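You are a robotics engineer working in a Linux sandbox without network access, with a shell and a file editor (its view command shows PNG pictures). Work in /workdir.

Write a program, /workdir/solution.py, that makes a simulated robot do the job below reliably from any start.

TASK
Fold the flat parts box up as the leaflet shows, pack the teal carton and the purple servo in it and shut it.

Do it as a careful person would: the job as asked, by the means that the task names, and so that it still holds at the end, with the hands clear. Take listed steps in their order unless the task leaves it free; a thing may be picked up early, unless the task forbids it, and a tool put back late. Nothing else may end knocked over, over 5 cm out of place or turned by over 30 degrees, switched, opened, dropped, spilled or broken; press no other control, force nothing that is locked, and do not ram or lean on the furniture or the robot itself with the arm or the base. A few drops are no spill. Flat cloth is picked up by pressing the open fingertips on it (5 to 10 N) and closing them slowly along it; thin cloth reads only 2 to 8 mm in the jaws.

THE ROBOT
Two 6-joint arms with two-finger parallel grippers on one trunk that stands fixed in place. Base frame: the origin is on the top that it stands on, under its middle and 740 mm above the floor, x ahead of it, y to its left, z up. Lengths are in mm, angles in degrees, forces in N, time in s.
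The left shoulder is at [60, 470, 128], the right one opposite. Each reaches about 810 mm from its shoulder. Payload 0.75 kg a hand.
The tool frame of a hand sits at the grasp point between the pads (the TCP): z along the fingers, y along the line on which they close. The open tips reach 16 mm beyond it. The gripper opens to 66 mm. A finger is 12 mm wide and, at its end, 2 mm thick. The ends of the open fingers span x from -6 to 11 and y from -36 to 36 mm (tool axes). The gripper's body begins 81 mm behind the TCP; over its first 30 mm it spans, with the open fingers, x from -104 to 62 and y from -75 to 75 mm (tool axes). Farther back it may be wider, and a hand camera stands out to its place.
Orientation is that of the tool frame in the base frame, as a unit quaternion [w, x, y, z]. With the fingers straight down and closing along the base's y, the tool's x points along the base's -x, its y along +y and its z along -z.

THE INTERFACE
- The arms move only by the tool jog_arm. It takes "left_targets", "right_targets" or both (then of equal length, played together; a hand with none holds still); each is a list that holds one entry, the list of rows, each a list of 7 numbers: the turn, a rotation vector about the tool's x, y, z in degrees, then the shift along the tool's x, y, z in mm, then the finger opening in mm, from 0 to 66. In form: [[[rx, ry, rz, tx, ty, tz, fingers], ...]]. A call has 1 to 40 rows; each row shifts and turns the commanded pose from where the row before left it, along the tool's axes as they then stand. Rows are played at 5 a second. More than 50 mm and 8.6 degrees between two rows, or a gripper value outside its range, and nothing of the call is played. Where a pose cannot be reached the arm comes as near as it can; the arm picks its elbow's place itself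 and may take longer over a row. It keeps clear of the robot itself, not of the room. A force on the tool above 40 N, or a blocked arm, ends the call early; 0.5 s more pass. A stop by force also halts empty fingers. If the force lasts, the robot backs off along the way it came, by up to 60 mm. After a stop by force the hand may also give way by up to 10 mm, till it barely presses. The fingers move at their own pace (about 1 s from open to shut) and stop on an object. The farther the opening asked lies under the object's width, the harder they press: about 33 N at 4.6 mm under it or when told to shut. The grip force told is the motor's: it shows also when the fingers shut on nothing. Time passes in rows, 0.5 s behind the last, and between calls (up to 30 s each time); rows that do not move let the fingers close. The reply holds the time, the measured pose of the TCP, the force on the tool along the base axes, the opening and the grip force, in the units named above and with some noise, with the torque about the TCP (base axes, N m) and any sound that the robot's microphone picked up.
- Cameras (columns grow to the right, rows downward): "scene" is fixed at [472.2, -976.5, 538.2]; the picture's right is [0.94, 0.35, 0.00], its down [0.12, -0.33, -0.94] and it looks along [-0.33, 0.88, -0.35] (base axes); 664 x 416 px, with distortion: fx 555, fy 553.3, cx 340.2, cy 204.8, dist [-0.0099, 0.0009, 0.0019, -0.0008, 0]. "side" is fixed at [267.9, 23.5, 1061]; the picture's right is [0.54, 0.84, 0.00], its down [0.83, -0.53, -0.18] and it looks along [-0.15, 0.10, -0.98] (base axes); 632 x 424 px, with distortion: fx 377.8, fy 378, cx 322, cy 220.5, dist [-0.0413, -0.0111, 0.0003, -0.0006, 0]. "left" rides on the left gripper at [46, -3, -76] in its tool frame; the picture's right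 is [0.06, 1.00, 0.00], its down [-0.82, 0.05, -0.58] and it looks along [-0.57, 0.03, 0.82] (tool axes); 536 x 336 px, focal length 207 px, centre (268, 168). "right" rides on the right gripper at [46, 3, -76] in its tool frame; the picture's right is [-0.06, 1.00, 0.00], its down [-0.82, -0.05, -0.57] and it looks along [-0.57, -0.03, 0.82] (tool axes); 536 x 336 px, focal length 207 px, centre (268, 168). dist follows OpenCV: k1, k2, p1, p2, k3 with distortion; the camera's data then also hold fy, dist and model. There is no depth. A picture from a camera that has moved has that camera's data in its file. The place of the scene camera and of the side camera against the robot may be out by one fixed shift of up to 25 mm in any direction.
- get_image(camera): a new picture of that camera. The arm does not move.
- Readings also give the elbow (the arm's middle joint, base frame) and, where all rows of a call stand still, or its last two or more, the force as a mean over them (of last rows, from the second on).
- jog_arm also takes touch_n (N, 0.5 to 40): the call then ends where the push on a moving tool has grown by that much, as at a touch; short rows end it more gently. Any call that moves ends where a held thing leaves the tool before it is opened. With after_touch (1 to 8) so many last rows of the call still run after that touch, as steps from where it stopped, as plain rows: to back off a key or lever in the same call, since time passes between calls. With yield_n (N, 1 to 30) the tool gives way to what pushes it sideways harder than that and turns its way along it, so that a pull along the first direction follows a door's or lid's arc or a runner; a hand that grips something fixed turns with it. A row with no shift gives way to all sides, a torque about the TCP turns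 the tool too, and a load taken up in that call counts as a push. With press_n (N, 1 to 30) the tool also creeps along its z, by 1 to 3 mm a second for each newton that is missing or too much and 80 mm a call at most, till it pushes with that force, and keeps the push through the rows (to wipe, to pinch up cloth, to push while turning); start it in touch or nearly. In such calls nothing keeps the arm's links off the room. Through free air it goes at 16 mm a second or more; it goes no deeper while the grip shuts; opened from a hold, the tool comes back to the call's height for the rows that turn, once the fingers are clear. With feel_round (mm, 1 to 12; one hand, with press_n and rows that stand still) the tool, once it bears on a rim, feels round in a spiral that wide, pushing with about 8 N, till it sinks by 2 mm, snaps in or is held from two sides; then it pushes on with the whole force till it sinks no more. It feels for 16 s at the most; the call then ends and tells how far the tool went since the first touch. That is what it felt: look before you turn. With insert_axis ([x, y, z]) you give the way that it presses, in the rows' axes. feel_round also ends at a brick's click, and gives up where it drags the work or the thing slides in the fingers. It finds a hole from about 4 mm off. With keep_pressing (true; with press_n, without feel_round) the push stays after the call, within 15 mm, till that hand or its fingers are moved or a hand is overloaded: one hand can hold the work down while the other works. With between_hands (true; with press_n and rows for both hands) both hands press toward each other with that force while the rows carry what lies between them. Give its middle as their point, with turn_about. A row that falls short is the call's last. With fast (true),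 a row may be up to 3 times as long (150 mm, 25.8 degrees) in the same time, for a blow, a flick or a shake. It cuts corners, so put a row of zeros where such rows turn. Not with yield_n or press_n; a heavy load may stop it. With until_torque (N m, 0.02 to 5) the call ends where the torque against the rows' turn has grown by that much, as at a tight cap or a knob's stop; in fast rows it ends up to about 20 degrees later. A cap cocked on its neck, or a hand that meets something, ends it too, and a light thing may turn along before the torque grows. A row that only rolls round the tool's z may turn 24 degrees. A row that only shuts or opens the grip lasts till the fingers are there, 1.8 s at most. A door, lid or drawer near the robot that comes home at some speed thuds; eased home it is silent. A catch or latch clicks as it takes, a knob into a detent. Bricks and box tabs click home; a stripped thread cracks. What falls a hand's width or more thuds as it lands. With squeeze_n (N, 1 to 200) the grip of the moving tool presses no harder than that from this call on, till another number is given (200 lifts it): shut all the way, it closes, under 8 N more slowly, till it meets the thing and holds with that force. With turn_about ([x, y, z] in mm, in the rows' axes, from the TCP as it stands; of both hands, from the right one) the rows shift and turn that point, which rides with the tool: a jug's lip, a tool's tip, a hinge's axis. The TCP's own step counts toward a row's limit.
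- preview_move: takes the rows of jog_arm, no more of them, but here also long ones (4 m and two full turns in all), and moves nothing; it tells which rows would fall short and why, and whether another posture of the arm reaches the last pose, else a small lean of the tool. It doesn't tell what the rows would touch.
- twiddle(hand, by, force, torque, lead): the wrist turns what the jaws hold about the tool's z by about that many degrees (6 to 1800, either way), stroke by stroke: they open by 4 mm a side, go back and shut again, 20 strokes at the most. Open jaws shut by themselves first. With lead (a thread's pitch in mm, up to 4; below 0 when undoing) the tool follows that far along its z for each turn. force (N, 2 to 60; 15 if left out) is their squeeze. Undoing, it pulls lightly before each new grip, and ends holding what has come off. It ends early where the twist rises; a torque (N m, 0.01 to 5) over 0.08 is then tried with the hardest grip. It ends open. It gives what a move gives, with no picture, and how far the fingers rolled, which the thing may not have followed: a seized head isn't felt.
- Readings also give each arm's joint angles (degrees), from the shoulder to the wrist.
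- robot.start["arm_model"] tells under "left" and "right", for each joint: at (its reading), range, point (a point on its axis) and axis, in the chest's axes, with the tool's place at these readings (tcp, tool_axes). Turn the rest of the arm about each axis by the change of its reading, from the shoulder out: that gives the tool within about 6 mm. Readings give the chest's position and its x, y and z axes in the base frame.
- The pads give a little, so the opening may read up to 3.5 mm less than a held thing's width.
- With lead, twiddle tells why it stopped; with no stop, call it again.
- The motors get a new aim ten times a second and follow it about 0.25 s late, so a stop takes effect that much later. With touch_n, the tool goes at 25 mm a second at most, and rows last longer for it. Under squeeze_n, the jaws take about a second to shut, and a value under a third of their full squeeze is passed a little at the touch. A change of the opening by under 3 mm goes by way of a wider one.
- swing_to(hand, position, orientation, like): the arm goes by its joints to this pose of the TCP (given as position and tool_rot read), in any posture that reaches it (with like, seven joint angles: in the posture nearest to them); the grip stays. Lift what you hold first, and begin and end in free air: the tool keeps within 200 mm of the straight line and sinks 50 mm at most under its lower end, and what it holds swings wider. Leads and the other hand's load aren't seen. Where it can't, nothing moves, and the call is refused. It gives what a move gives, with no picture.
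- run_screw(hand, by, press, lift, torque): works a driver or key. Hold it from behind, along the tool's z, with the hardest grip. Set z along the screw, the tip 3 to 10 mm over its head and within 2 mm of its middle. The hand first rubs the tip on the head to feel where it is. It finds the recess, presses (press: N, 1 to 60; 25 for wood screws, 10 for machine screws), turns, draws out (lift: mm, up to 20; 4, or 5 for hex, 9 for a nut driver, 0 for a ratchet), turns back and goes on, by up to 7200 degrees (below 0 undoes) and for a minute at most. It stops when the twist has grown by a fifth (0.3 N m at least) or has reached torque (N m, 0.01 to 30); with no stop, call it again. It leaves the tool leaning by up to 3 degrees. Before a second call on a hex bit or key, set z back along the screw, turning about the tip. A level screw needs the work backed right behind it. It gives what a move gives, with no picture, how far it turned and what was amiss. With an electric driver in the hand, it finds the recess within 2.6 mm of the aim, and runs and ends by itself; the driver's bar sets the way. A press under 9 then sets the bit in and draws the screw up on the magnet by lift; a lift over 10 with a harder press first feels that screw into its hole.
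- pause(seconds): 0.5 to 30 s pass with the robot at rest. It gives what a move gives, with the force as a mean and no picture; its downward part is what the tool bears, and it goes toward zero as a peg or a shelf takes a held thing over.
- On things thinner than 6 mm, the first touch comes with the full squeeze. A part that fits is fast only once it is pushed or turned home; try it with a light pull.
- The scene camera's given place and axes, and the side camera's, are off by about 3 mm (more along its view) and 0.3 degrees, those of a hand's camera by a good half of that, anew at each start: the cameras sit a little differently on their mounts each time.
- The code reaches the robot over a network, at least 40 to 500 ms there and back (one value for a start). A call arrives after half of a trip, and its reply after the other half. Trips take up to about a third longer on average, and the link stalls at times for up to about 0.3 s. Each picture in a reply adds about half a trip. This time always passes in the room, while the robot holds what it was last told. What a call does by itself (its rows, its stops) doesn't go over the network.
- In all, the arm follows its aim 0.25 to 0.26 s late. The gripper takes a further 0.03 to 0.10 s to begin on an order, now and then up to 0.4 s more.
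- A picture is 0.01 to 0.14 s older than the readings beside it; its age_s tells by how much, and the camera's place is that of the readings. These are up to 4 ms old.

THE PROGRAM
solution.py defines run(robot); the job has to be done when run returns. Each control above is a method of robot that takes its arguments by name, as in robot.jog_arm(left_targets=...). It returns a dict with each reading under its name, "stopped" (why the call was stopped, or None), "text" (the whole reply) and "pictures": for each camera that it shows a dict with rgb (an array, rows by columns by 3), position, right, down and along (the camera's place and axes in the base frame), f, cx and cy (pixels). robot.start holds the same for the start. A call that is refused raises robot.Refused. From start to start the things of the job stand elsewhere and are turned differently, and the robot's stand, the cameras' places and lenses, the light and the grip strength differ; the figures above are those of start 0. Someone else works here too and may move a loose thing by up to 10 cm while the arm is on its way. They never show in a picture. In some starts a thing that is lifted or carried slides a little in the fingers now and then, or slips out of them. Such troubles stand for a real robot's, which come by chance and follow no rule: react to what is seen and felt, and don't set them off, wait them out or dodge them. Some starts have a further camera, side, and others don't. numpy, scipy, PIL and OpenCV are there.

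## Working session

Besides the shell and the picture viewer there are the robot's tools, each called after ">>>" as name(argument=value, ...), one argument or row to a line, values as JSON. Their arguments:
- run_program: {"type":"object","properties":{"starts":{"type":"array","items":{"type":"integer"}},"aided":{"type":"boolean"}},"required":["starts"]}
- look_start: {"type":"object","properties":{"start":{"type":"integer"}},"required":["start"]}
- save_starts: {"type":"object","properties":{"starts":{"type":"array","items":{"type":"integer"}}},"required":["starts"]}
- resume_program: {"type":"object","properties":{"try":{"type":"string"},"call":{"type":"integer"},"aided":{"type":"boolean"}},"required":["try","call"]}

Start 0 reads:
time: 0.0
left_position: [332.2, 450.2, 261.2]
left_tool_rot: [-0.007, 0.0, 1.0, 0.002]
left_ft_force: [0.7, -0.8, 0.4]
left_wrist_torque: [0.03, 0.01, 0.0]
left_gripper_width: 66.0
left_gripper_force: 0.0
left_joint angles: [4.2, -15.6, 0.0, 100.2, -0.1, 96.1, 4.1]
left_elbow: [37.9, 474.1, 432.4]
right_position: [289.1, 12.8, 205.0]
right_tool_rot: [-0.003, -0.002, 1.0, -0.008]
right_ft_force: [-1.3, -0.4, -0.5]
right_wrist_torque: [0.04, 0.02, 0.04]
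right_gripper_width: 66.0
right_gripper_force: 0.1
right_joint angles: [64.6, 48.2, 0.0, 18.1, 0.1, 114.7, 64.4]
right_elbow: [173.6, -231.2, 285.7]
chest position: [0.1, -0.2, 128.0]
chest axes: [[1.0, -0.0002, 0.0], [0.0002, 1.0, 0.0], [0.0, 0.0, 1.0]]
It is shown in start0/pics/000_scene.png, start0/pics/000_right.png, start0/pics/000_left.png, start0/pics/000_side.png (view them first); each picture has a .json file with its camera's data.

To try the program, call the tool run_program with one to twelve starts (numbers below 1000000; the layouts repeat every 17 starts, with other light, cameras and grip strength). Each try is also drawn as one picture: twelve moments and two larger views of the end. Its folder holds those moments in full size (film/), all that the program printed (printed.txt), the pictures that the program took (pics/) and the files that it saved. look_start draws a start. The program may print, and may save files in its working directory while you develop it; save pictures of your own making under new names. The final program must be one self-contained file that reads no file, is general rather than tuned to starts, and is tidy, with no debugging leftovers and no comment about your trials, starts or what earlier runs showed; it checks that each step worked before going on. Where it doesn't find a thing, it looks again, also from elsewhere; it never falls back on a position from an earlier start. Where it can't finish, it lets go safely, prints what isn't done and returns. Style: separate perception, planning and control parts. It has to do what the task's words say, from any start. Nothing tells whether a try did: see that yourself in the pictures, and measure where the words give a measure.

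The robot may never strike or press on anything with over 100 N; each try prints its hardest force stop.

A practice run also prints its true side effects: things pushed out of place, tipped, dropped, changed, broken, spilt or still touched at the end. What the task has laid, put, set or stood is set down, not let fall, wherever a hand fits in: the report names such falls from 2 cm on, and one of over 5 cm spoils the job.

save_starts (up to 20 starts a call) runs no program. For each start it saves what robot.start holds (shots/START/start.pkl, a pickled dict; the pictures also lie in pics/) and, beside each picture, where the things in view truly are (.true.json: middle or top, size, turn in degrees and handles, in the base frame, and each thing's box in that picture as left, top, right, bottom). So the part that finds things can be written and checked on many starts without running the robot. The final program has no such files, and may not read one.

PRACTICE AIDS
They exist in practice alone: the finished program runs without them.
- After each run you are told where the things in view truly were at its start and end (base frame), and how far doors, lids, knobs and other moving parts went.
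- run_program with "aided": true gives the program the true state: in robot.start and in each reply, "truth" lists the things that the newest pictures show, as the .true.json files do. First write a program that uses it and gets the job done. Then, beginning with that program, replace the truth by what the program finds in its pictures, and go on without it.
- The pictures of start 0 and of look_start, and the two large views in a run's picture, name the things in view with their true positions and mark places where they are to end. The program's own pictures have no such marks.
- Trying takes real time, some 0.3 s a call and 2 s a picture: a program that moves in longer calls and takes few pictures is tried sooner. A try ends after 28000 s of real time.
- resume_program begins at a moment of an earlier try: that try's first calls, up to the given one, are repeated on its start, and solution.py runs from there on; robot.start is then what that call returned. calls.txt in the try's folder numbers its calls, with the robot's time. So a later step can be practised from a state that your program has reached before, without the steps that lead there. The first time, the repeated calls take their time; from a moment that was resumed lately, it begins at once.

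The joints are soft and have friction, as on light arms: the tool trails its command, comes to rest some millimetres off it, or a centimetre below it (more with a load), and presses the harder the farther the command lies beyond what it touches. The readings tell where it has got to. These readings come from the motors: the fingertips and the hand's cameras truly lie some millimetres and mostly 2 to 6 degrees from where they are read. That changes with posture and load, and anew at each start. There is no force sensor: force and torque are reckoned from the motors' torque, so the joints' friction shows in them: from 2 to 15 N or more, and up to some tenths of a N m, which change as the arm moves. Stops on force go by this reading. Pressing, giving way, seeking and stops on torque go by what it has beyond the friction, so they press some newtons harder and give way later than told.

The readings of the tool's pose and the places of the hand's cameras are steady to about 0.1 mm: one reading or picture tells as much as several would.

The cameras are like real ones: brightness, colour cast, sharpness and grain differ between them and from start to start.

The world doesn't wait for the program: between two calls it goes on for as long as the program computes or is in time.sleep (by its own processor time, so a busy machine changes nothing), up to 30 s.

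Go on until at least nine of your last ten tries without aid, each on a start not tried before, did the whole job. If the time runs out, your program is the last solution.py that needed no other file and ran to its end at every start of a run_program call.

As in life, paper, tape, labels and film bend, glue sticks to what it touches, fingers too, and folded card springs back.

```bash
cd /workdir && ls -laR . | head -50 && nproc && free -g && python3 -c "import numpy, scipy, cv2, PIL; print(numpy.__version__, scipy.__version__, cv2.__version__, PIL.__version__)"; pip list 2>/dev/null
```

```text
.:
total 16
drwxr-xr-x  4 agent agent 4096 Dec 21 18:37 .
drwxr-xr-x 22 root  root  4096 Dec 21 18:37 ..
drwxr-xr-x  2 agent agent 4096 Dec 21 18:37 pics
drwxr-xr-x  3 agent agent 4096 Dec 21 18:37 start0

./pics:
total 8
drwxr-xr-x 2 agent agent 4096 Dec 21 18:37 .
drwxr-xr-x 4 agent agent 4096 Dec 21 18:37 ..

./start0:
total 12
drwxr-xr-x 3 agent agent 4096 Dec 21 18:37 .
drwxr-xr-x 4 agent agent 4096 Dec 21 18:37 ..
drwxr-xr-x 2 agent agent 4096 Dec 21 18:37 pics

./start0/pics:
total 1220
drwxr-xr-x 2 agent agent   4096 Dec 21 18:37 .
drwxr-xr-x 3 agent agent   4096 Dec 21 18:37 ..
-rw-r--r-- 1 agent agent    195 Jan  1  1970 000_left.json
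-rw-r--r-- 1 agent agent 211989 Jan  1  1970 000_left.png
-rw-r--r-- 1 agent agent    194 Jan  1  1970 000_right.json
-rw-r--r-- 1 agent agent 245262 Jan  1  1970 000_right.png
-rw-r--r-- 1 agent agent    273 Jan  1  1970 000_scene.json
-rw-r--r-- 1 agent agent 358612 Jan  1  1970 000_scene.png
-rw-r--r-- 1 agent agent    273 Jan  1  1970 000_side.json
-rw-r--r-- 1 agent agent 401964 Jan  1  1970 000_side.png
2
               total        used        free      shared  buff/cache   available
Mem:               3           0           3           0           0           3
Swap:              0           0           0
2.3.5 1.16.1 4.12.0 12.3.0
```

View /workdir/start0/pics/000_scene.png

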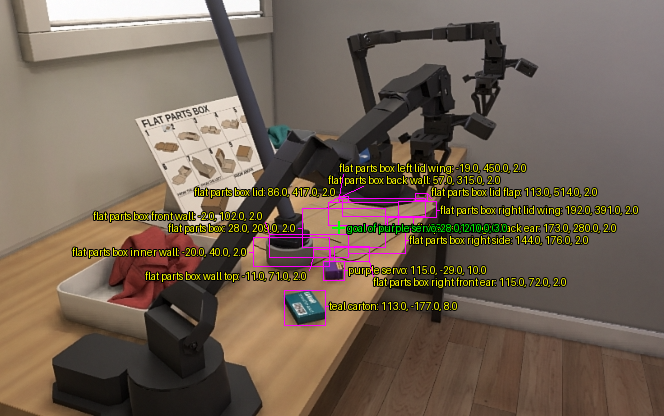

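View /workdir/start0/pics/000_side.png

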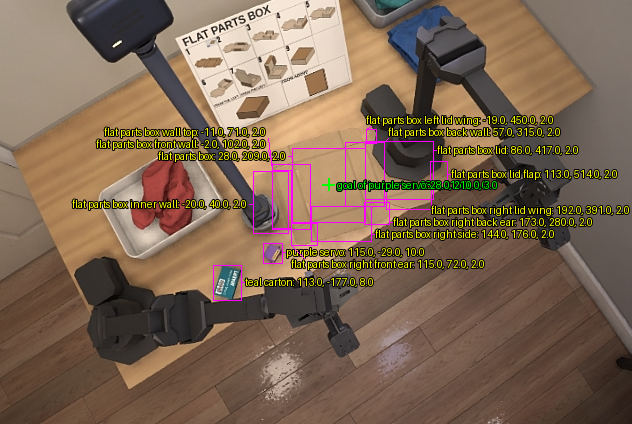

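View /workdir/start0/pics/000_right.png

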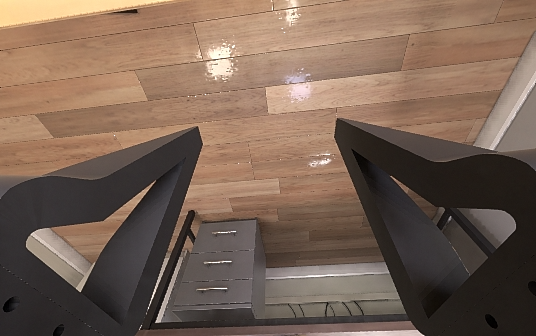

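View /workdir/start0/pics/000_left.png

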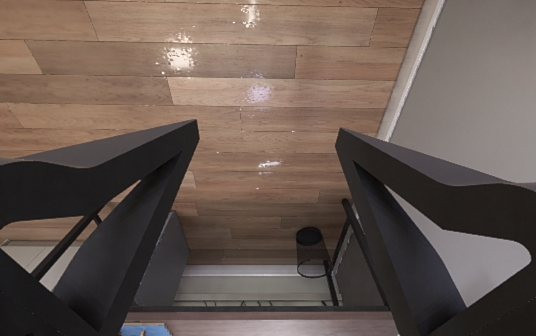

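>>> save_starts(
  starts=[0,1,2,3,4,5,6,7,8,9,10,11,12,13,14,15,16],
)

```text
shots/0: start.pkl, pics/000_scene.true.json, pics/000_right.true.json, pics/000_left.true.json, pics/000_side.true.json
shots/1: start.pkl, pics/000_scene.true.json, pics/000_right.true.json, pics/000_left.true.json, pics/000_side.true.json
shots/2: start.pkl, pics/000_scene.true.json, pics/000_right.true.json, pics/000_left.true.json, pics/000_side.true.json
shots/3: start.pkl, pics/000_scene.true.json, pics/000_right.true.json, pics/000_left.true.json, pics/000_side.true.json
shots/4: start.pkl, pics/000_scene.true.json, pics/000_right.true.json, pics/000_left.true.json, pics/000_side.true.json
shots/5: start.pkl, pics/000_scene.true.json, pics/000_right.true.json, pics/000_left.true.json, pics/000_side.true.json
shots/6: start.pkl, pics/000_scene.true.json, pics/000_right.true.json, pics/000_left.true.json, pics/000_side.true.json
shots/7: start.pkl, pics/000_scene.true.json, pics/000_right.true.json, pics/000_left.true.json, pics/000_side.true.json
shots/8: start.pkl, pics/000_scene.true.json, pics/000_right.true.json, pics/000_left.true.json, pics/000_side.true.json
shots/9: start.pkl, pics/000_scene.true.json, pics/000_right.true.json, pics/000_left.true.json, pics/000_side.true.json
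shots/10: start.pkl, pics/000_scene.true.json, pics/000_right.true.json, pics/000_left.true.json, pics/000_side.true.json
shots/11: start.pkl, pics/000_scene.true.json, pics/000_right.true.json, pics/000_left.true.json, pics/000_side.true.json
shots/12: start.pkl, pics/000_scene.true.json, pics/000_right.true.json, pics/000_left.true.json, pics/000_side.true.json
shots/13: start.pkl, pics/000_scene.true.json, pics/000_right.true.json, pics/000_left.true.json, pics/000_side.true.json
shots/14: start.pkl, pics/000_scene.true.json, pics/000_right.true.json, pics/000_left.true.json, pics/000_side.true.json
shots/15: start.pkl, pics/000_scene.true.json, pics/000_right.true.json, pics/000_left.true.json, pics/000_side.true.json
shots/16: start.pkl, pics/000_scene.true.json, pics/000_right.true.json, pics/000_left.true.json, pics/000_side.true.json
```

```bash
cd /workdir && cat start0/pics/*.json; ls -R shots | head -40
```

```text
{"position": [286.1, 446.8, 338.3], "right": [-0.0591, 0.9982, 0.0049], "down": [0.8245, 0.0461, 0.5641], "along": [0.5629, 0.0375, -0.8257], "f": 207.3, "cx": 268.0, "cy": 168.0, "age_s": 0.026}{"position": [242.8, 16.3, 281.9], "right": [0.0572, 0.9983, -0.0145], "down": [0.8213, -0.0387, 0.5693], "along": [0.5677, -0.0445, -0.822], "f": 207.3, "cx": 268.0, "cy": 168.0, "age_s": 0.05}{"position": [472.2, -976.5, 538.2], "right": [0.9352, 0.354, 0.0], "down": [0.1238, -0.3272, -0.9368], "along": [-0.3316, 0.8762, -0.3498], "f": 555.0, "cx": 340.2, "cy": 204.8, "fy": 553.3, "dist": [-0.0099, 0.0009, 0.0019, -0.0008, 0], "model": "radial", "age_s": 0.041}{"position": [267.9, 23.5, 1061.0], "right": [0.5364, 0.844, 0.0], "down": [0.8297, -0.5273, -0.1831], "along": [-0.1545, 0.0982, -0.9831], "f": 377.8, "cx": 322.0, "cy": 220.5, "fy": 378.0, "dist":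 [-0.0413, -0.0111, 0.0003, -0.0006, 0], "model": "radial", "age_s": 0.061}shots:
0
1
10
11
12
13
14
15
16
2
3
4
5
6
7
8
9

shots/0:
pics
start.pkl

shots/0/pics:
000_left.json
000_left.png
000_left.true.json
000_right.json
000_right.png
000_right.true.json
000_scene.json
000_scene.png
000_scene.true.json
000_side.json
000_side.png
000_side.true.json

shots/1:
pics
start.pkl
```

```bash
cd /workdir && python3 -c "
import pickle
s=pickle.load(open('shots/0/start.pkl','rb'))
for k,v in s.items():
    if k=='pictures':
        for c,p in v.items(): print(c,{a:(b if a!='rgb' else b.shape) for a,b in p.items()})
    else: print(k,':',v)
"; cat shots/0/pics/000_side.true.json; echo; cat shots/0/pics/000_scene.true.json
```

```text
stopped : None
text : time: 0.0
left_position: [332.2, 450.2, 261.2]
left_tool_rot: [-0.007, 0.0, 1.0, 0.002]
left_ft_force: [0.7, -0.8, 0.4]
left_wrist_torque: [0.03, 0.01, 0.0]
left_gripper_width: 66.0
left_gripper_force: 0.0
left_joint angles: [4.2, -15.6, 0.0, 100.2, -0.1, 96.1, 4.1]
left_elbow: [37.9, 474.1, 432.4]
right_position: [289.1, 12.8, 205.0]
right_tool_rot: [-0.003, -0.002, 1.0, -0.008]
right_ft_force: [-1.3, -0.4, -0.5]
right_wrist_torque: [0.04, 0.02, 0.04]
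right_gripper_width: 66.0
right_gripper_force: 0.1
right_joint angles: [64.6, 48.2, 0.0, 18.1, 0.1, 114.7, 64.4]
right_elbow: [173.6, -231.2, 285.7]
chest position: [0.1, -0.2, 128.0]
chest axes: [[1.0, -0.0002, 0.0], [0.0002, 1.0, 0.0], [0.0, 0.0, 1.0]]
time : 0.0
left_position : [332.2, 450.2, 261.2]
left_tool_rot : [-0.007, 0.0, 1.0, 0.002]
left_ft_force : [0.7, -0.8, 0.4]
left_wrist_torque : [0.03, 0.01, 0.0]
left_gripper_width : 66.0
left_gripper_force : 0.0
left_joint angles : [4.2, -15.6, 0.0, 100.2, -0.1, 96.1, 4.1]
left_elbow : [37.9, 474.1, 432.4]
right_position : [289.1, 12.8, 205.0]
right_tool_rot : [-0.003, -0.002, 1.0, -0.008]
right_ft_force : [-1.3, -0.4, -0.5]
right_wrist_torque : [0.04, 0.02, 0.04]
right_gripper_width : 66.0
right_gripper_force : 0.1
right_joint angles : [64.6, 48.2, 0.0, 18.1, 0.1, 114.7, 64.4]
right_elbow : [173.6, -231.2, 285.7]
chest position : [0.1, -0.2, 128.0]
chest axes : [[1.0, -0.0002, 0.0], [0.0002, 1.0, 0.0], [0.0, 0.0, 1.0]]
scene {'position': array([ 472.2, -976.5,  538.2]), 'right': array([0.9352, 0.354 , 0.    ]), 'down': array([ 0.1238, -0.3272, -0.9368]), 'along': array([-0.3316,  0.8762, -0.3498]), 'f': 555.0, 'cx': 340.2, 'cy': 204.8, 'fy': 553.3, 'dist': array([-0.0099,  0.0009,  0.0019, -0.0008,  0.    ]), 'model': 'radial', 'age_s': 0.041, 'rgb': (416, 664, 3)}
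right {'position': array([242.8,  16.3, 281.9]), 'right': array([ 0.0572,  0.9983, -0.0145]), 'down': array([ 0.8213, -0.0387,  0.5693]), 'along': array([ 0.5677, -0.0445, -0.822 ]), 'f': 207.3, 'cx': 268.0, 'cy': 168.0, 'age_s': 0.05, 'rgb': (336, 536, 3)}
left {'position': array([286.1, 446.8, 338.3]), 'right': array([-0.0591,  0.9982,  0.0049]), 'down': array([0.8245, 0.0461, 0.5641]), 'along': array([ 0.5629,  0.0375, -0.8257]), 'f': 207.3, 'cx': 268.0, 'cy': 168.0, 'age_s': 0.026, 'rgb': (336, 536, 3)}
side {'position': array([ 267.9,   23.5, 1061. ]), 'right': array([0.5364, 0.844 , 0.    ]), 'down': array([ 0.8297, -0.5273, -0.1831]), 'along': array([-0.1545,  0.0982, -0.9831]), 'f': 377.8, 'cx': 322.0, 'cy': 220.5, 'fy': 378.0, 'dist': array([-0.0413, -0.0111,  0.0003, -0.0006,  0.    ]), 'model': 'radial', 'age_s': 0.061, 'rgb': (424, 632, 3)}
arm_model : {'left': {'at': [4.18, -15.56, 0.0, 100.23, -0.11, 96.15, 4.11], 'range': [[-175.0, 175.0], [-104.0, 70.0], [0.0, 0.0], [2.0, 178.0], [-175.0, 175.0], [-105.0, 126.0], [-175.0, 175.0]], 'point': [[60.0, 470.0, -48.0], [60.0, 470.0, 0.0], [60.0, 470.0, 0.0], [37.0, 471.7, 305.0], [235.6, 457.2, 323.6], [334.9, 449.9, 332.9], [333.4, 450.2, 228.2]], 'axis': [[0.0, 0.0, -1.0], [0.0729, 0.9973, 0.0], [0.0, 0.0, 0.0], [0.0729, 0.9973, 0.0], [-0.993, 0.0726, -0.0929], [0.0728, 0.9973, 0.0019], [0.0141, -0.003, 0.9999]], 'slides': [False, False, False, False, False, False, False], 'tcp': [332.1, 450.5, 133.2], 'tool_axes': [[-0.9999, 0.0002, 0.0133], [0.0003, 1.0, 0.003], [-0.0133, 0.003, -0.9999]]}, 'right': {'at': [64.59, 48.17, 0.0, 18.08, 0.07, 114.74, 64.41], 'range': [[-175.0, 175.0], [-104.0, 70.0], [0.0, 0.0], [2.0, 178.0], [-175.0, 175.0], [-105.0, 126.0], [-175.0, 175.0]], 'point': [[60.0, -470.0, -48.0], [60.0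, -470.0, 0.0], [60.0, -470.0, 0.0], [172.9, -232.2, 155.7], [251.5, -66.9, 236.3], [290.7, 15.8, 276.6], [289.9, 14.3, 171.8]], 'axis': [[0.0, 0.0, 1.0], [-0.9033, 0.429, 0.0], [0.0, 0.0, 0.0], [-0.9033, 0.429, 0.0], [0.3927, 0.8268, 0.4028], [-0.9035, 0.4286, 0.0011], [-0.0084, -0.015, -0.9999]], 'slides': [False, False, False, False, False, False, False], 'tcp': [289.1, 12.8, 76.9], 'tool_axes': [[-1.0, -0.0029, 0.0076], [-0.003, 0.9999, -0.015], [-0.0076, -0.015, -0.9999]]}}
{"time_s": 0.0, "things": [{"name": "flat parts box", "centre": [28.0, 209.0, 2.0], "size": [183.0, 163.0, 3.0], "yaw": -16.0, "tilt": 0, "foot_top_z": [0.0, 3.0], "box": [292, 148, 365, 222]}, {"name": "teal carton", "centre": [113.0, -177.0, 8.0], "size": [82.0, 52.0, 16.0], "yaw": -47.0, "tilt": 0, "foot_top_z": [0.0, 16.0], "box": [213, 265, 241, 300]}, {"name": "flat parts box inside", "top": [28.0, 210.0, 3.0], "size": [156.0, 126.0], "yaw": -16.0}, {"name": "purple servo", "centre": [115.0, -29.0, 10.0], "size": [54.0, 43.0, 20.0], "yaw": -61.0, "tilt": 0, "foot_top_z": [0.0, 20.0], "box": [263, 243, 282, 263]}, {"name": "flat parts box right front ear", "centre": [115.0, 72.0, 2.0], "handles": [[104.0, 52.0, 2.0]], "moves": "turns", "axis": [-0.96, 0.27, 0.0], "pivot": [123.0, 101.0, 2.0], "now": -0.0, "shut_open": [90.0, 0.0], "box": [291, 223, 317, 245]}, {"name": "flat parts box right side", "centre": [144.0, 176.0, 2.0], "moves": "turns", "axis": [-0.27, -0.96, 0.0], "pivot": [116.0, 184.0, 2.0], "now": -0.0, "shut_open": [90.0, 0.0], "box": [311, 206, 371, 241]}, {"name": "flat parts box right lid wing", "centre": [192.0, 391.0, 2.0], "handles": [[215.0, 399.0, 2.0]], "moves": "turns", "axis": [-0.27, -0.96, 0.0], "pivot": [170.0, 393.0, 2.0], "now": 0.0, "shut_open": [90.0, 0.0], "box":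 [386, 185, 431, 209]}, {"name": "flat parts box lid flap", "centre": [113.0, 514.0, 2.0], "handles": [[118.0, 531.0, 2.0]], "moves": "turns", "axis": [0.96, -0.27, 0.0], "pivot": [106.0, 490.0, 2.0], "now": 0.0, "shut_open": [90.0, 0.0], "box": [430, 161, 447, 182]}, {"name": "flat parts box right back ear", "centre": [173.0, 280.0, 2.0], "handles": [[175.0, 303.0, 2.0]], "moves": "turns", "axis": [0.96, -0.27, 0.0], "pivot": [165.0, 251.0, 2.0], "now": 0.0, "shut_open": [90.0, 0.0], "box": [364, 202, 389, 224]}, {"name": "flat parts box lid", "centre": [86.0, 417.0, 2.0], "moves": "turns", "axis": [0.96, -0.27, 0.0], "pivot": [65.0, 343.0, 2.0], "now": 0.0, "shut_open": [90.0, 0.0], "box": [365, 141, 433, 199]}, {"name": "flat parts box front wall", "centre": [-2.0, 102.0, 2.0], "moves": "turns", "axis": [-0.96, 0.27, 0.0], "pivot": [6.0, 130.0, 2.0], "now": -0.0, "shut_open": [90.0, 0.0], "box": [272, 164, 310, 229]}, {"name": "flat parts box wall top", "centre": [-11.0, 71.0, 2.0], "moves": "turns", "axis": [-0.96, 0.27, 0.0], "pivot": [-10.0, 74.0, 2.0], "now": -0.0, "shut_open": [90.0, 0.0], "box": [272, 170, 291, 228]}, {"name": "flat parts box inner wall", "centre": [-20.0, 40.0, 2.0], "handles": [[-25.0, 20.0, 2.0]], "moves": "turns", "axis": [-0.96, 0.27, 0.0], "pivot": [-12.0, 68.0, 2.0], "now": -0.0, "shut_open": [90.0, 0.0], "box": [253, 171, 288, 233]}, {"name": "flat parts box back wall", "centre": [57.0, 315.0, 2.0], "moves": "turns", "axis": [0.96, -0.27, 0.0], "pivot": [49.0, 287.0, 2.0], "now": -0.0, "shut_open": [90.0, 0.0], "box": [345, 142, 384, 206]}, {"name": "flat parts box left lid wing", "centre": [-19.0, 450.0, 2.0], "handles": [[-34.0, 468.0, 2.0]], "moves": "turns", "axis": [0.27, 0.96, 0.0], "pivot": [2.0, 440.0, 2.0], "now": 0.0, "shut_open":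 [90.0, 0.0], "box": [366, 129, 376, 143]}]}
{"time_s": 0.0, "things": [{"name": "flat parts box", "centre": [28.0, 209.0, 2.0], "size": [183.0, 163.0, 3.0], "yaw": -16.0, "tilt": 0, "foot_top_z": [0.0, 3.0], "box": [302, 208, 385, 247]}, {"name": "teal carton", "centre": [113.0, -177.0, 8.0], "size": [82.0, 52.0, 16.0], "yaw": -47.0, "tilt": 0, "foot_top_z": [0.0, 16.0], "box": [284, 290, 325, 325]}, {"name": "flat parts box inside", "top": [28.0, 210.0, 3.0], "size": [156.0, 126.0], "yaw": -16.0}, {"name": "purple servo", "centre": [115.0, -29.0, 10.0], "size": [54.0, 43.0, 20.0], "yaw": -61.0, "tilt": 0, "foot_top_z": [0.0, 20.0], "box": [323, 261, 344, 280]}, {"name": "flat parts box right front ear", "centre": [115.0, 72.0, 2.0], "handles": [[104.0, 52.0, 2.0]], "moves": "turns", "axis": [-0.96, 0.27, 0.0], "pivot": [123.0, 101.0, 2.0], "now": -0.0, "shut_open": [90.0, 0.0], "box": [334, 246, 369, 261]}, {"name": "flat parts box right side", "centre": [144.0, 176.0, 2.0], "moves": "turns", "axis": [-0.27, -0.96, 0.0], "pivot": [116.0, 184.0, 2.0], "now": -0.0, "shut_open": [90.0, 0.0], "box": [348, 225, 405, 253]}, {"name": "flat parts box right lid wing", "centre": [192.0, 391.0, 2.0], "handles": [[215.0, 399.0, 2.0]], "moves": "turns", "axis": [-0.27, -0.96, 0.0], "pivot": [170.0, 393.0, 2.0], "now": 0.0, "shut_open": [90.0, 0.0], "box": [398, 201, 436, 217]}, {"name": "flat parts box lid flap", "centre": [113.0, 514.0, 2.0], "handles": [[118.0, 531.0, 2.0]], "moves": "turns", "axis": [0.96, -0.27, 0.0], "pivot": [106.0, 490.0, 2.0], "now": 0.0, "shut_open": [90.0, 0.0], "box": [415, 193, 427, 200]}, {"name": "flat parts box right back ear", "centre": [173.0, 280.0, 2.0], "handles": [[175.0, 303.0, 2.0]], "moves": "turns", "axis": [0.96, -0.27, 0.0], "pivot": [165.0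, 251.0, 2.0], "now": 0.0, "shut_open": [90.0, 0.0], "box": [387, 217, 413, 229]}, {"name": "flat parts box lid", "centre": [86.0, 417.0, 2.0], "moves": "turns", "axis": [0.96, -0.27, 0.0], "pivot": [65.0, 343.0, 2.0], "now": 0.0, "shut_open": [90.0, 0.0], "box": [342, 198, 425, 216]}, {"name": "flat parts box front wall", "centre": [-2.0, 102.0, 2.0], "moves": "turns", "axis": [-0.96, 0.27, 0.0], "pivot": [6.0, 130.0, 2.0], "now": -0.0, "shut_open": [90.0, 0.0], "box": [269, 234, 348, 257]}, {"name": "flat parts box wall top", "centre": [-11.0, 71.0, 2.0], "moves": "turns", "axis": [-0.96, 0.27, 0.0], "pivot": [-10.0, 74.0, 2.0], "now": -0.0, "shut_open": [90.0, 0.0], "box": [313, 249, 330, 257]}, {"name": "flat parts box inner wall", "centre": [-20.0, 40.0, 2.0], "handles": [[-25.0, 20.0, 2.0]], "moves": "turns", "axis": [-0.96, 0.27, 0.0], "pivot": [-12.0, 68.0, 2.0], "now": -0.0, "shut_open": [90.0, 0.0], "box": [253, 237, 329, 266]}, {"name": "flat parts box back wall", "centre": [57.0, 315.0, 2.0], "moves": "turns", "axis": [0.96, -0.27, 0.0], "pivot": [49.0, 287.0, 2.0], "now": -0.0, "shut_open": [90.0, 0.0], "box": [328, 202, 398, 225]}, {"name": "flat parts box left lid wing", "centre": [-19.0, 450.0, 2.0], "handles": [[-34.0, 468.0, 2.0]], "moves": "turns", "axis": [0.27, 0.96, 0.0], "pivot": [2.0, 440.0, 2.0], "now": 0.0, "shut_open": [90.0, 0.0], "box": [339, 196, 348, 202]}]}
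```

```bash
cd /workdir && mkdir -p tmp && python3 -c "
import cv2
a=cv2.imread('shots/0/pics/000_side.png')
cv2.imwrite('tmp/a.png',cv2.resize(a,None,fx=2.5,fy=2.5,interpolation=cv2.INTER_CUBIC))
cv2.imwrite('tmp/b.png',cv2.resize(a[0:140,165:365],None,fx=7,fy=7,interpolation=cv2.INTER_CUBIC))
a=cv2.imread('shots/0/pics/000_scene.png')
cv2.imwrite('tmp/c.png',cv2.resize(a,None,fx=2.4,fy=2.4,interpolation=cv2.INTER_CUBIC))
"
```

```text
(no output)
```

View /workdir/tmp/a.png

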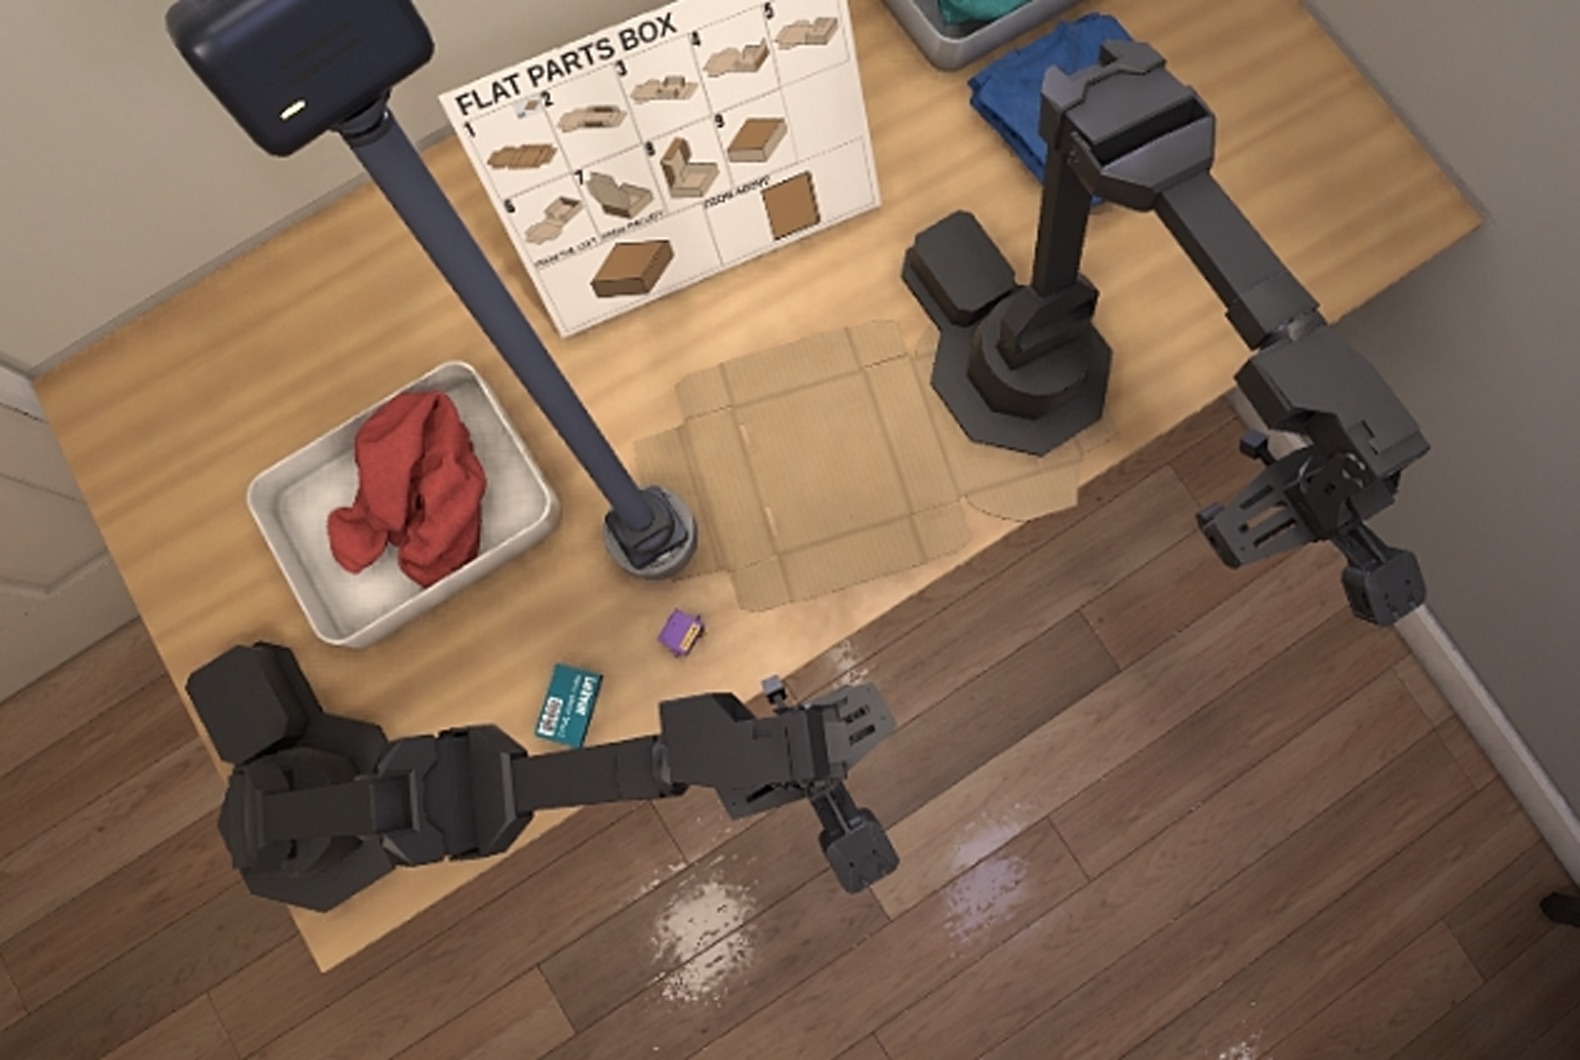

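View /workdir/tmp/b.png

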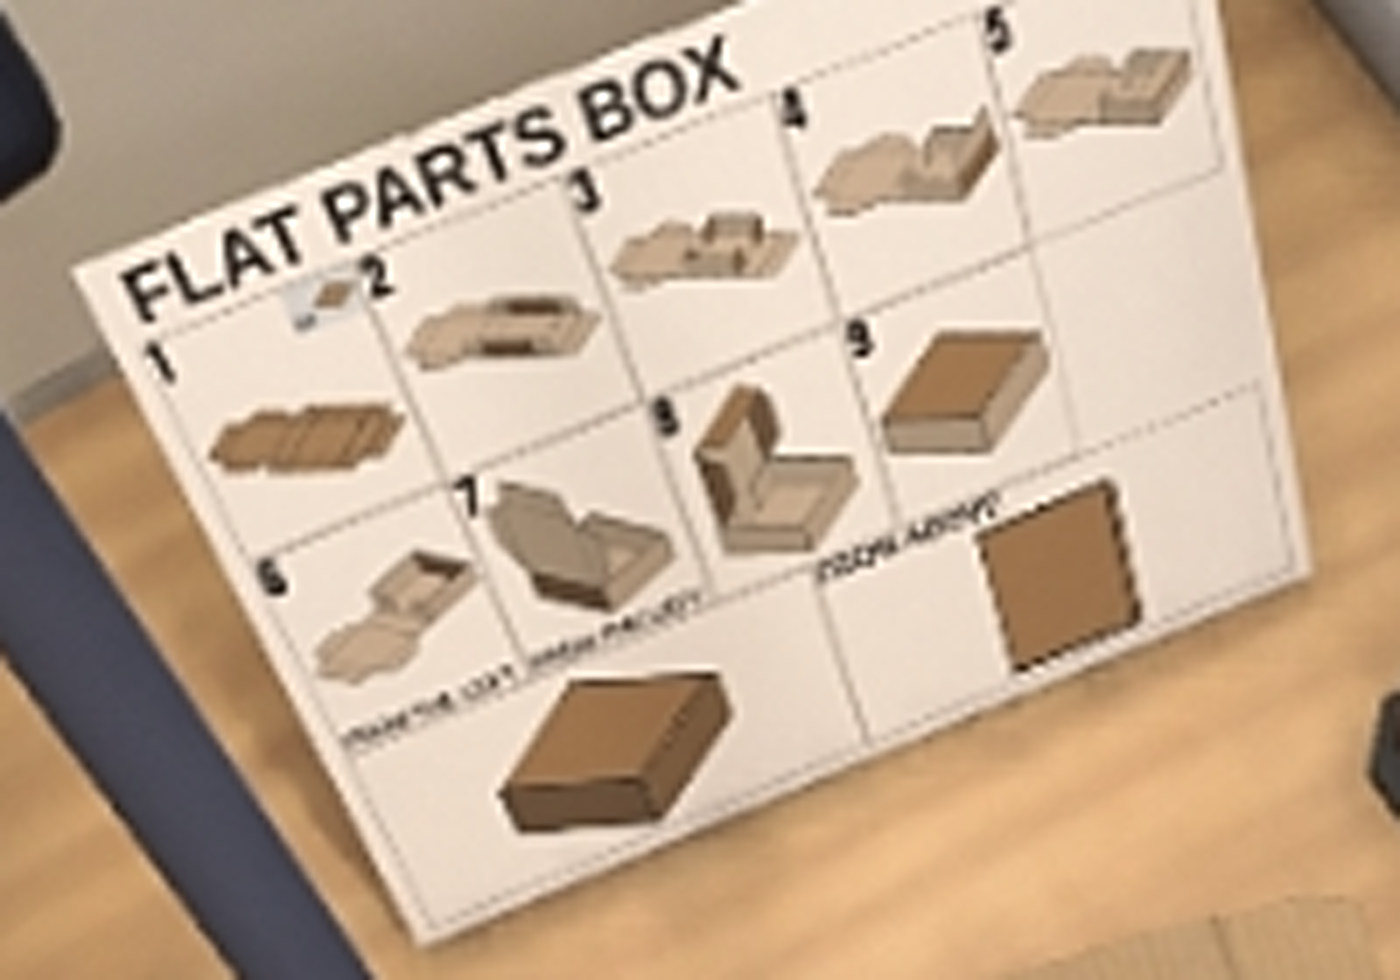

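View /workdir/tmp/c.png

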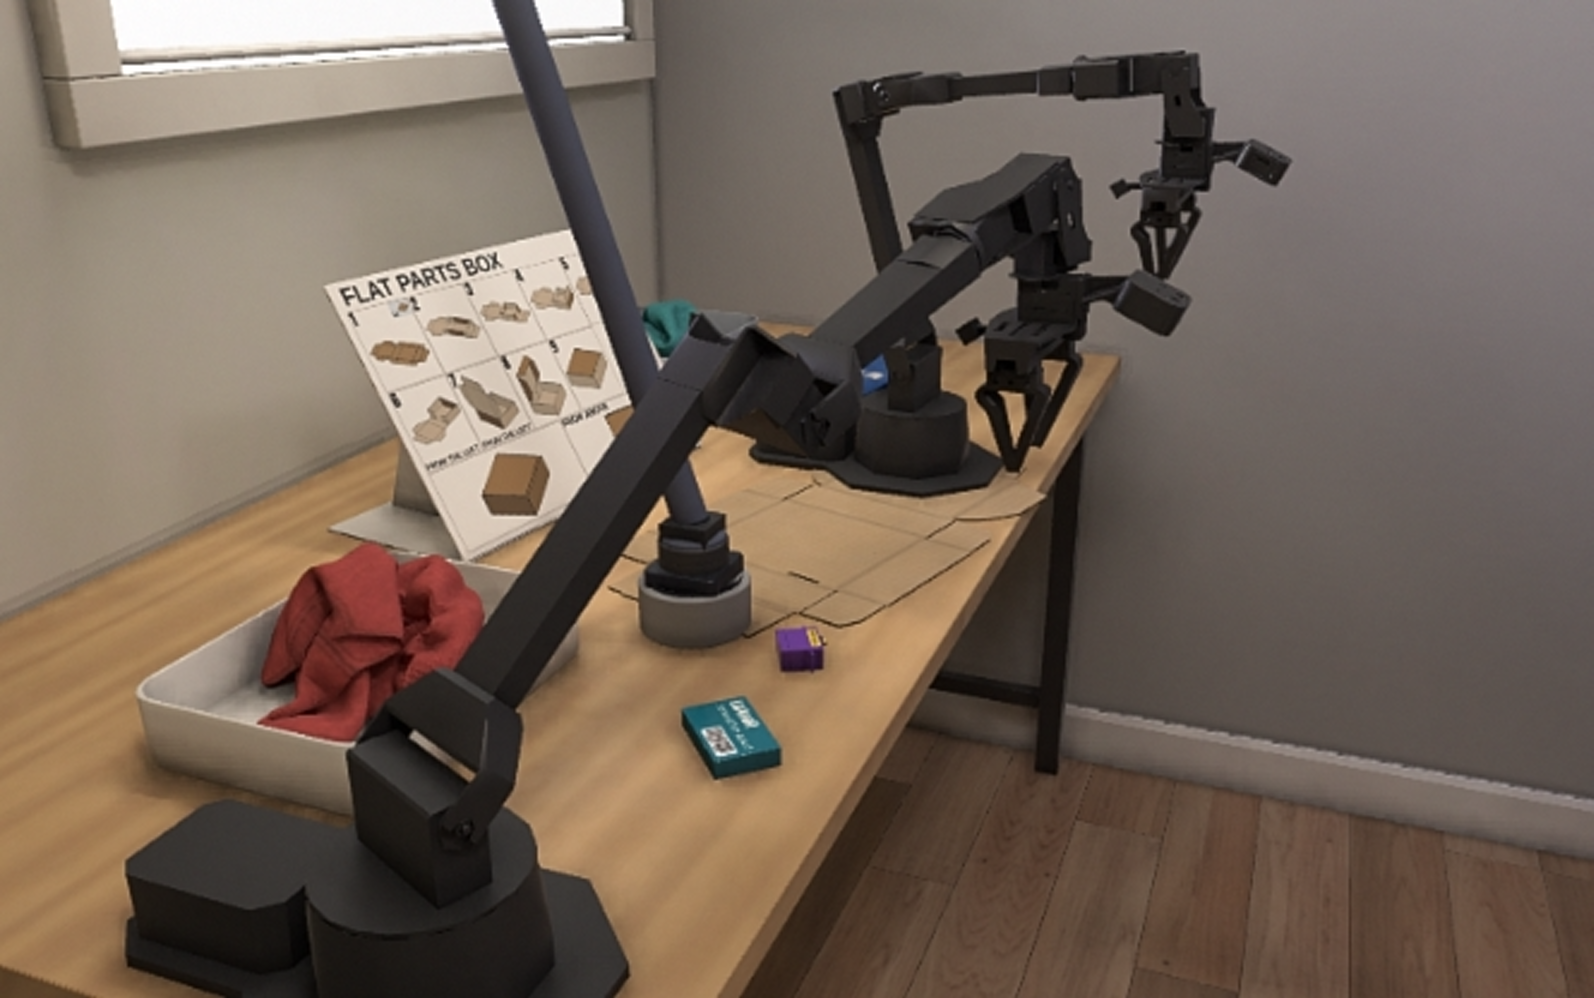

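```bash
cd /workdir && python3 -c "
import cv2, numpy as np, json
for name in ['side','scene']:
  for part in range(2):
    ims=[]
    for i in range(part*9,part*9+9):
        a=cv2.imread(f'shots/{i}/pics/000_{name}.png') if i<17 else None
        if a is None: a=np.zeros((424,632,3),np.uint8)
        a=cv2.resize(a,(632,424))
        cv2.putText(a,str(i),(5,25),0,1,(0,255,255),2)
        ims.append(a)
    cv2.imwrite(f'tmp/{name}{part}.png',np.vstack([np.hstack(ims[r*3:r*3+3]) for r in range(3)]))
for i in range(17):
    d={}
    for c in ['side','scene','left','right']:
        try:
            for t in json.load(open(f'shots/{i}/pics/000_{c}.true.json'))['things']: d[t['name']]=t
        except Exception as e: print(e)
    print(i,[(n,t.get('centre',t.get('top')),t.get('size'),t.get('yaw')) for n,t in d.items() if 'size' in t])
"
```

```text
0 [('flat parts box', [28.0, 209.0, 2.0], [183.0, 163.0, 3.0], -16.0), ('teal carton', [113.0, -177.0, 8.0], [82.0, 52.0, 16.0], -47.0), ('flat parts box inside', [28.0, 210.0, 3.0], [156.0, 126.0], -16.0), ('purple servo', [115.0, -29.0, 10.0], [54.0, 43.0, 20.0], -61.0)]
1 [('flat parts box', [151.0, -194.0, 2.0], [183.0, 163.0, 3.0], 153.0), ('teal carton', [103.0, 222.0, 8.0], [82.0, 52.0, 16.0], -6.0), ('flat parts box inside', [150.0, -195.0, 3.0], [156.0, 126.0], 153.0), ('purple servo', [8.0, 257.0, 10.0], [54.0, 43.0, 20.0], 93.0), ('box leaflet', [451.0, -183.0, 133.0], [420.0, 193.0, 265.0], -107.0), ('white basket', [325.0, 315.0, 30.0], [290.0, 220.0, 60.0], -90.0)]
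2 [('flat parts box', [117.0, -204.0, 2.0], [183.0, 163.0, 3.0], 173.0), ('teal carton', [10.0, 172.0, 8.0], [82.0, 52.0, 16.0], -75.0), ('flat parts box inside', [117.0, -206.0, 3.0], [156.0, 126.0], 173.0), ('purple servo', [141.0, 80.0, 10.0], [54.0, 43.0, 20.0], -123.0), ('box leaflet', [462.0, -192.0, 133.0], [420.0, 193.0, 265.0], -83.0), ('white basket', [325.0, 265.0, 30.0], [290.0, 220.0, 60.0], -90.0)]
3 [('flat parts box', [133.0, -195.0, 2.0], [183.0, 163.0, 3.0], 160.0), ('teal carton', [143.0, 92.0, 8.0], [82.0, 52.0, 16.0], -37.0), ('flat parts box inside', [132.0, -196.0, 3.0], [156.0, 126.0], 160.0), ('purple servo', [19.0, 197.0, 10.0], [54.0, 43.0, 20.0], 6.0), ('box leaflet', [416.0, -168.0, 133.0], [420.0, 193.0, 265.0], -95.0), ('white basket', [325.0, 215.0, 30.0], [290.0, 220.0, 60.0], -90.0)]
4 [('flat parts box', [182.0, -202.0, 2.0], [183.0, 163.0, 3.0], -176.0), ('teal carton', [59.0, 181.0, 8.0], [82.0, 52.0, 16.0], -84.0), ('flat parts box inside', [182.0, -204.0, 3.0], [156.0, 126.0], -176.0), ('purple servo', [138.0, 244.0, 10.0], [54.0, 43.0, 20.0], -82.0), ('box leaflet', [470.0, -198.0, 133.0], [420.0, 193.0, 265.0], -81.0), ('white basket', [325.0, 265.0, 30.0], [290.0, 220.0, 60.0], -90.0)]
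5 [('flat parts box', [15.0, 208.0, 2.0], [183.0, 163.0, 3.0], 12.0), ('teal carton', [134.0, -162.0, 8.0], [82.0, 52.0, 16.0], 127.0), ('flat parts box inside', [15.0, 209.0, 3.0], [156.0, 126.0], 12.0), ('purple servo', [20.0, -163.0, 10.0], [54.0, 43.0, 20.0], 43.0)]
6 [('flat parts box', [23.0, 208.0, 2.0], [183.0, 163.0, 3.0], -26.0), ('teal carton', [152.0, -66.0, 8.0], [82.0, 52.0, 16.0], 69.0), ('flat parts box inside', [23.0, 210.0, 3.0], [156.0, 126.0], -26.0), ('purple servo', [41.0, -166.0, 10.0], [54.0, 43.0, 20.0], -139.0)]
7 [('flat parts box', [85.0, -233.0, 2.0], [183.0, 163.0, 3.0], 165.0), ('teal carton', [14.0, 109.0, 8.0], [82.0, 52.0, 16.0], -81.0), ('flat parts box inside', [85.0, -234.0, 3.0], [156.0, 126.0], 165.0), ('purple servo', [157.0, 244.0, 10.0], [54.0, 43.0, 20.0], -11.0), ('box leaflet', [411.0, -149.0, 133.0], [420.0, 193.0, 265.0], -88.0), ('white basket', [325.0, 265.0, 30.0], [290.0, 220.0, 60.0], -90.0)]
8 [('flat parts box', [158.0, -139.0, 2.0], [183.0, 163.0, 3.0], 165.0), ('teal carton', [0.0, 168.0, 8.0], [82.0, 52.0, 16.0], 103.0), ('flat parts box inside', [158.0, -140.0, 3.0], [156.0, 126.0], 165.0), ('purple servo', [161.0, 150.0, 10.0], [54.0, 43.0, 20.0], -47.0), ('box leaflet', [460.0, -190.0, 133.0], [420.0, 193.0, 265.0], -84.0), ('white basket', [325.0, 265.0, 30.0], [290.0, 220.0, 60.0], -90.0)]
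9 [('flat parts box', [96.0, -182.0, 2.0], [183.0, 163.0, 3.0], 155.0), ('teal carton', [53.0, 169.0, 8.0], [82.0, 52.0, 16.0], -158.0), ('flat parts box inside', [95.0, -184.0, 3.0], [156.0, 126.0], 155.0), ('purple servo', [104.0, 89.0, 10.0], [54.0, 43.0, 20.0], 180.0), ('box leaflet', [445.0, -191.0, 133.0], [420.0, 193.0, 265.0], -86.0), ('white basket', [325.0, 215.0, 30.0], [290.0, 220.0, 60.0], -90.0)]
10 [('flat parts box', [100.0, -156.0, 2.0], [183.0, 163.0, 3.0], -177.0), ('teal carton', [80.0, 209.0, 8.0], [82.0, 52.0, 16.0], -31.0), ('flat parts box inside', [100.0, -157.0, 3.0], [156.0, 126.0], -177.0), ('purple servo', [123.0, 84.0, 10.0], [54.0, 43.0, 20.0], -149.0), ('box leaflet', [481.0, -187.0, 133.0], [420.0, 193.0, 265.0], -102.0), ('white basket', [325.0, 265.0, 30.0], [290.0, 220.0, 60.0], -90.0)]
11 [('flat parts box', [43.0, -183.0, 2.0], [183.0, 163.0, 3.0], 154.0), ('teal carton', [48.0, 259.0, 8.0], [82.0, 52.0, 16.0], -149.0), ('flat parts box inside', [42.0, -184.0, 3.0], [156.0, 126.0], 154.0), ('purple servo', [77.0, 79.0, 10.0], [54.0, 43.0, 20.0], 63.0), ('box leaflet', [411.0, -232.0, 133.0], [420.0, 193.0, 265.0], -102.0), ('folded blue t-shirt', [278.0, -723.0, 10.0], [215.0, 244.0, 21.0], -91.0), ('white basket', [275.0, 215.0, 30.0], [290.0, 220.0, 60.0], -90.0), ('grey basket', [520.0, -755.0, 30.0], [290.0, 220.0, 60.0], -90.0)]
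12 [('flat parts box', [150.0, -128.0, 2.0], [183.0, 163.0, 3.0], 172.0), ('teal carton', [18.0, 239.0, 8.0], [82.0, 52.0, 16.0], 15.0), ('flat parts box inside', [150.0, -130.0, 3.0], [156.0, 126.0], 172.0), ('purple servo', [119.0, 213.0, 10.0], [54.0, 43.0, 20.0], -28.0), ('box leaflet', [475.0, -232.0, 133.0], [420.0, 193.0, 265.0], -89.0), ('white basket', [325.0, 265.0, 30.0], [290.0, 220.0, 60.0], -90.0)]
13 [('flat parts box', [115.0, -226.0, 2.0], [183.0, 163.0, 3.0], 172.0), ('teal carton', [33.0, 198.0, 8.0], [82.0, 52.0, 16.0], 1.0), ('flat parts box inside', [114.0, -228.0, 3.0], [156.0, 126.0], 172.0), ('purple servo', [134.0, 230.0, 10.0], [54.0, 43.0, 20.0], -148.0), ('box leaflet', [423.0, -190.0, 133.0], [420.0, 193.0, 265.0], -92.0), ('white basket', [325.0, 265.0, 30.0], [290.0, 220.0, 60.0], -90.0), ('folded blue t-shirt', [320.0, -678.0, 31.0], [215.0, 244.0, 21.0], -89.0)]
14 [('flat parts box', [39.0, 161.0, 2.0], [183.0, 163.0, 3.0], -5.0), ('teal carton', [147.0, -150.0, 8.0], [82.0, 52.0, 16.0], -164.0), ('flat parts box inside', [39.0, 163.0, 3.0], [156.0, 126.0], -5.0), ('purple servo', [22.0, -170.0, 10.0], [54.0, 43.0, 20.0], 24.0)]
15 [('flat parts box', [136.0, -226.0, 2.0], [183.0, 163.0, 3.0], 178.0), ('teal carton', [132.0, 76.0, 8.0], [82.0, 52.0, 16.0], 170.0), ('flat parts box inside', [136.0, -227.0, 3.0], [156.0, 126.0], 178.0), ('purple servo', [107.0, 202.0, 10.0], [54.0, 43.0, 20.0], 166.0), ('box leaflet', [421.0, -307.0, 133.0], [420.0, 193.0, 265.0], -88.0), ('white basket', [325.0, 265.0, 30.0], [290.0, 220.0, 60.0], -90.0)]
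16 [('flat parts box', [117.0, -163.0, 2.0], [183.0, 163.0, 3.0], -179.0), ('teal carton', [145.0, 144.0, 8.0], [82.0, 52.0, 16.0], -62.0), ('flat parts box inside', [117.0, -165.0, 3.0], [156.0, 126.0], -179.0), ('purple servo', [2.0, 213.0, 10.0], [54.0, 43.0, 20.0], 125.0), ('box leaflet', [458.0, -215.0, 133.0], [420.0, 193.0, 265.0], -110.0), ('white basket', [325.0, 265.0, 30.0], [290.0, 220.0, 60.0], -90.0)]
```

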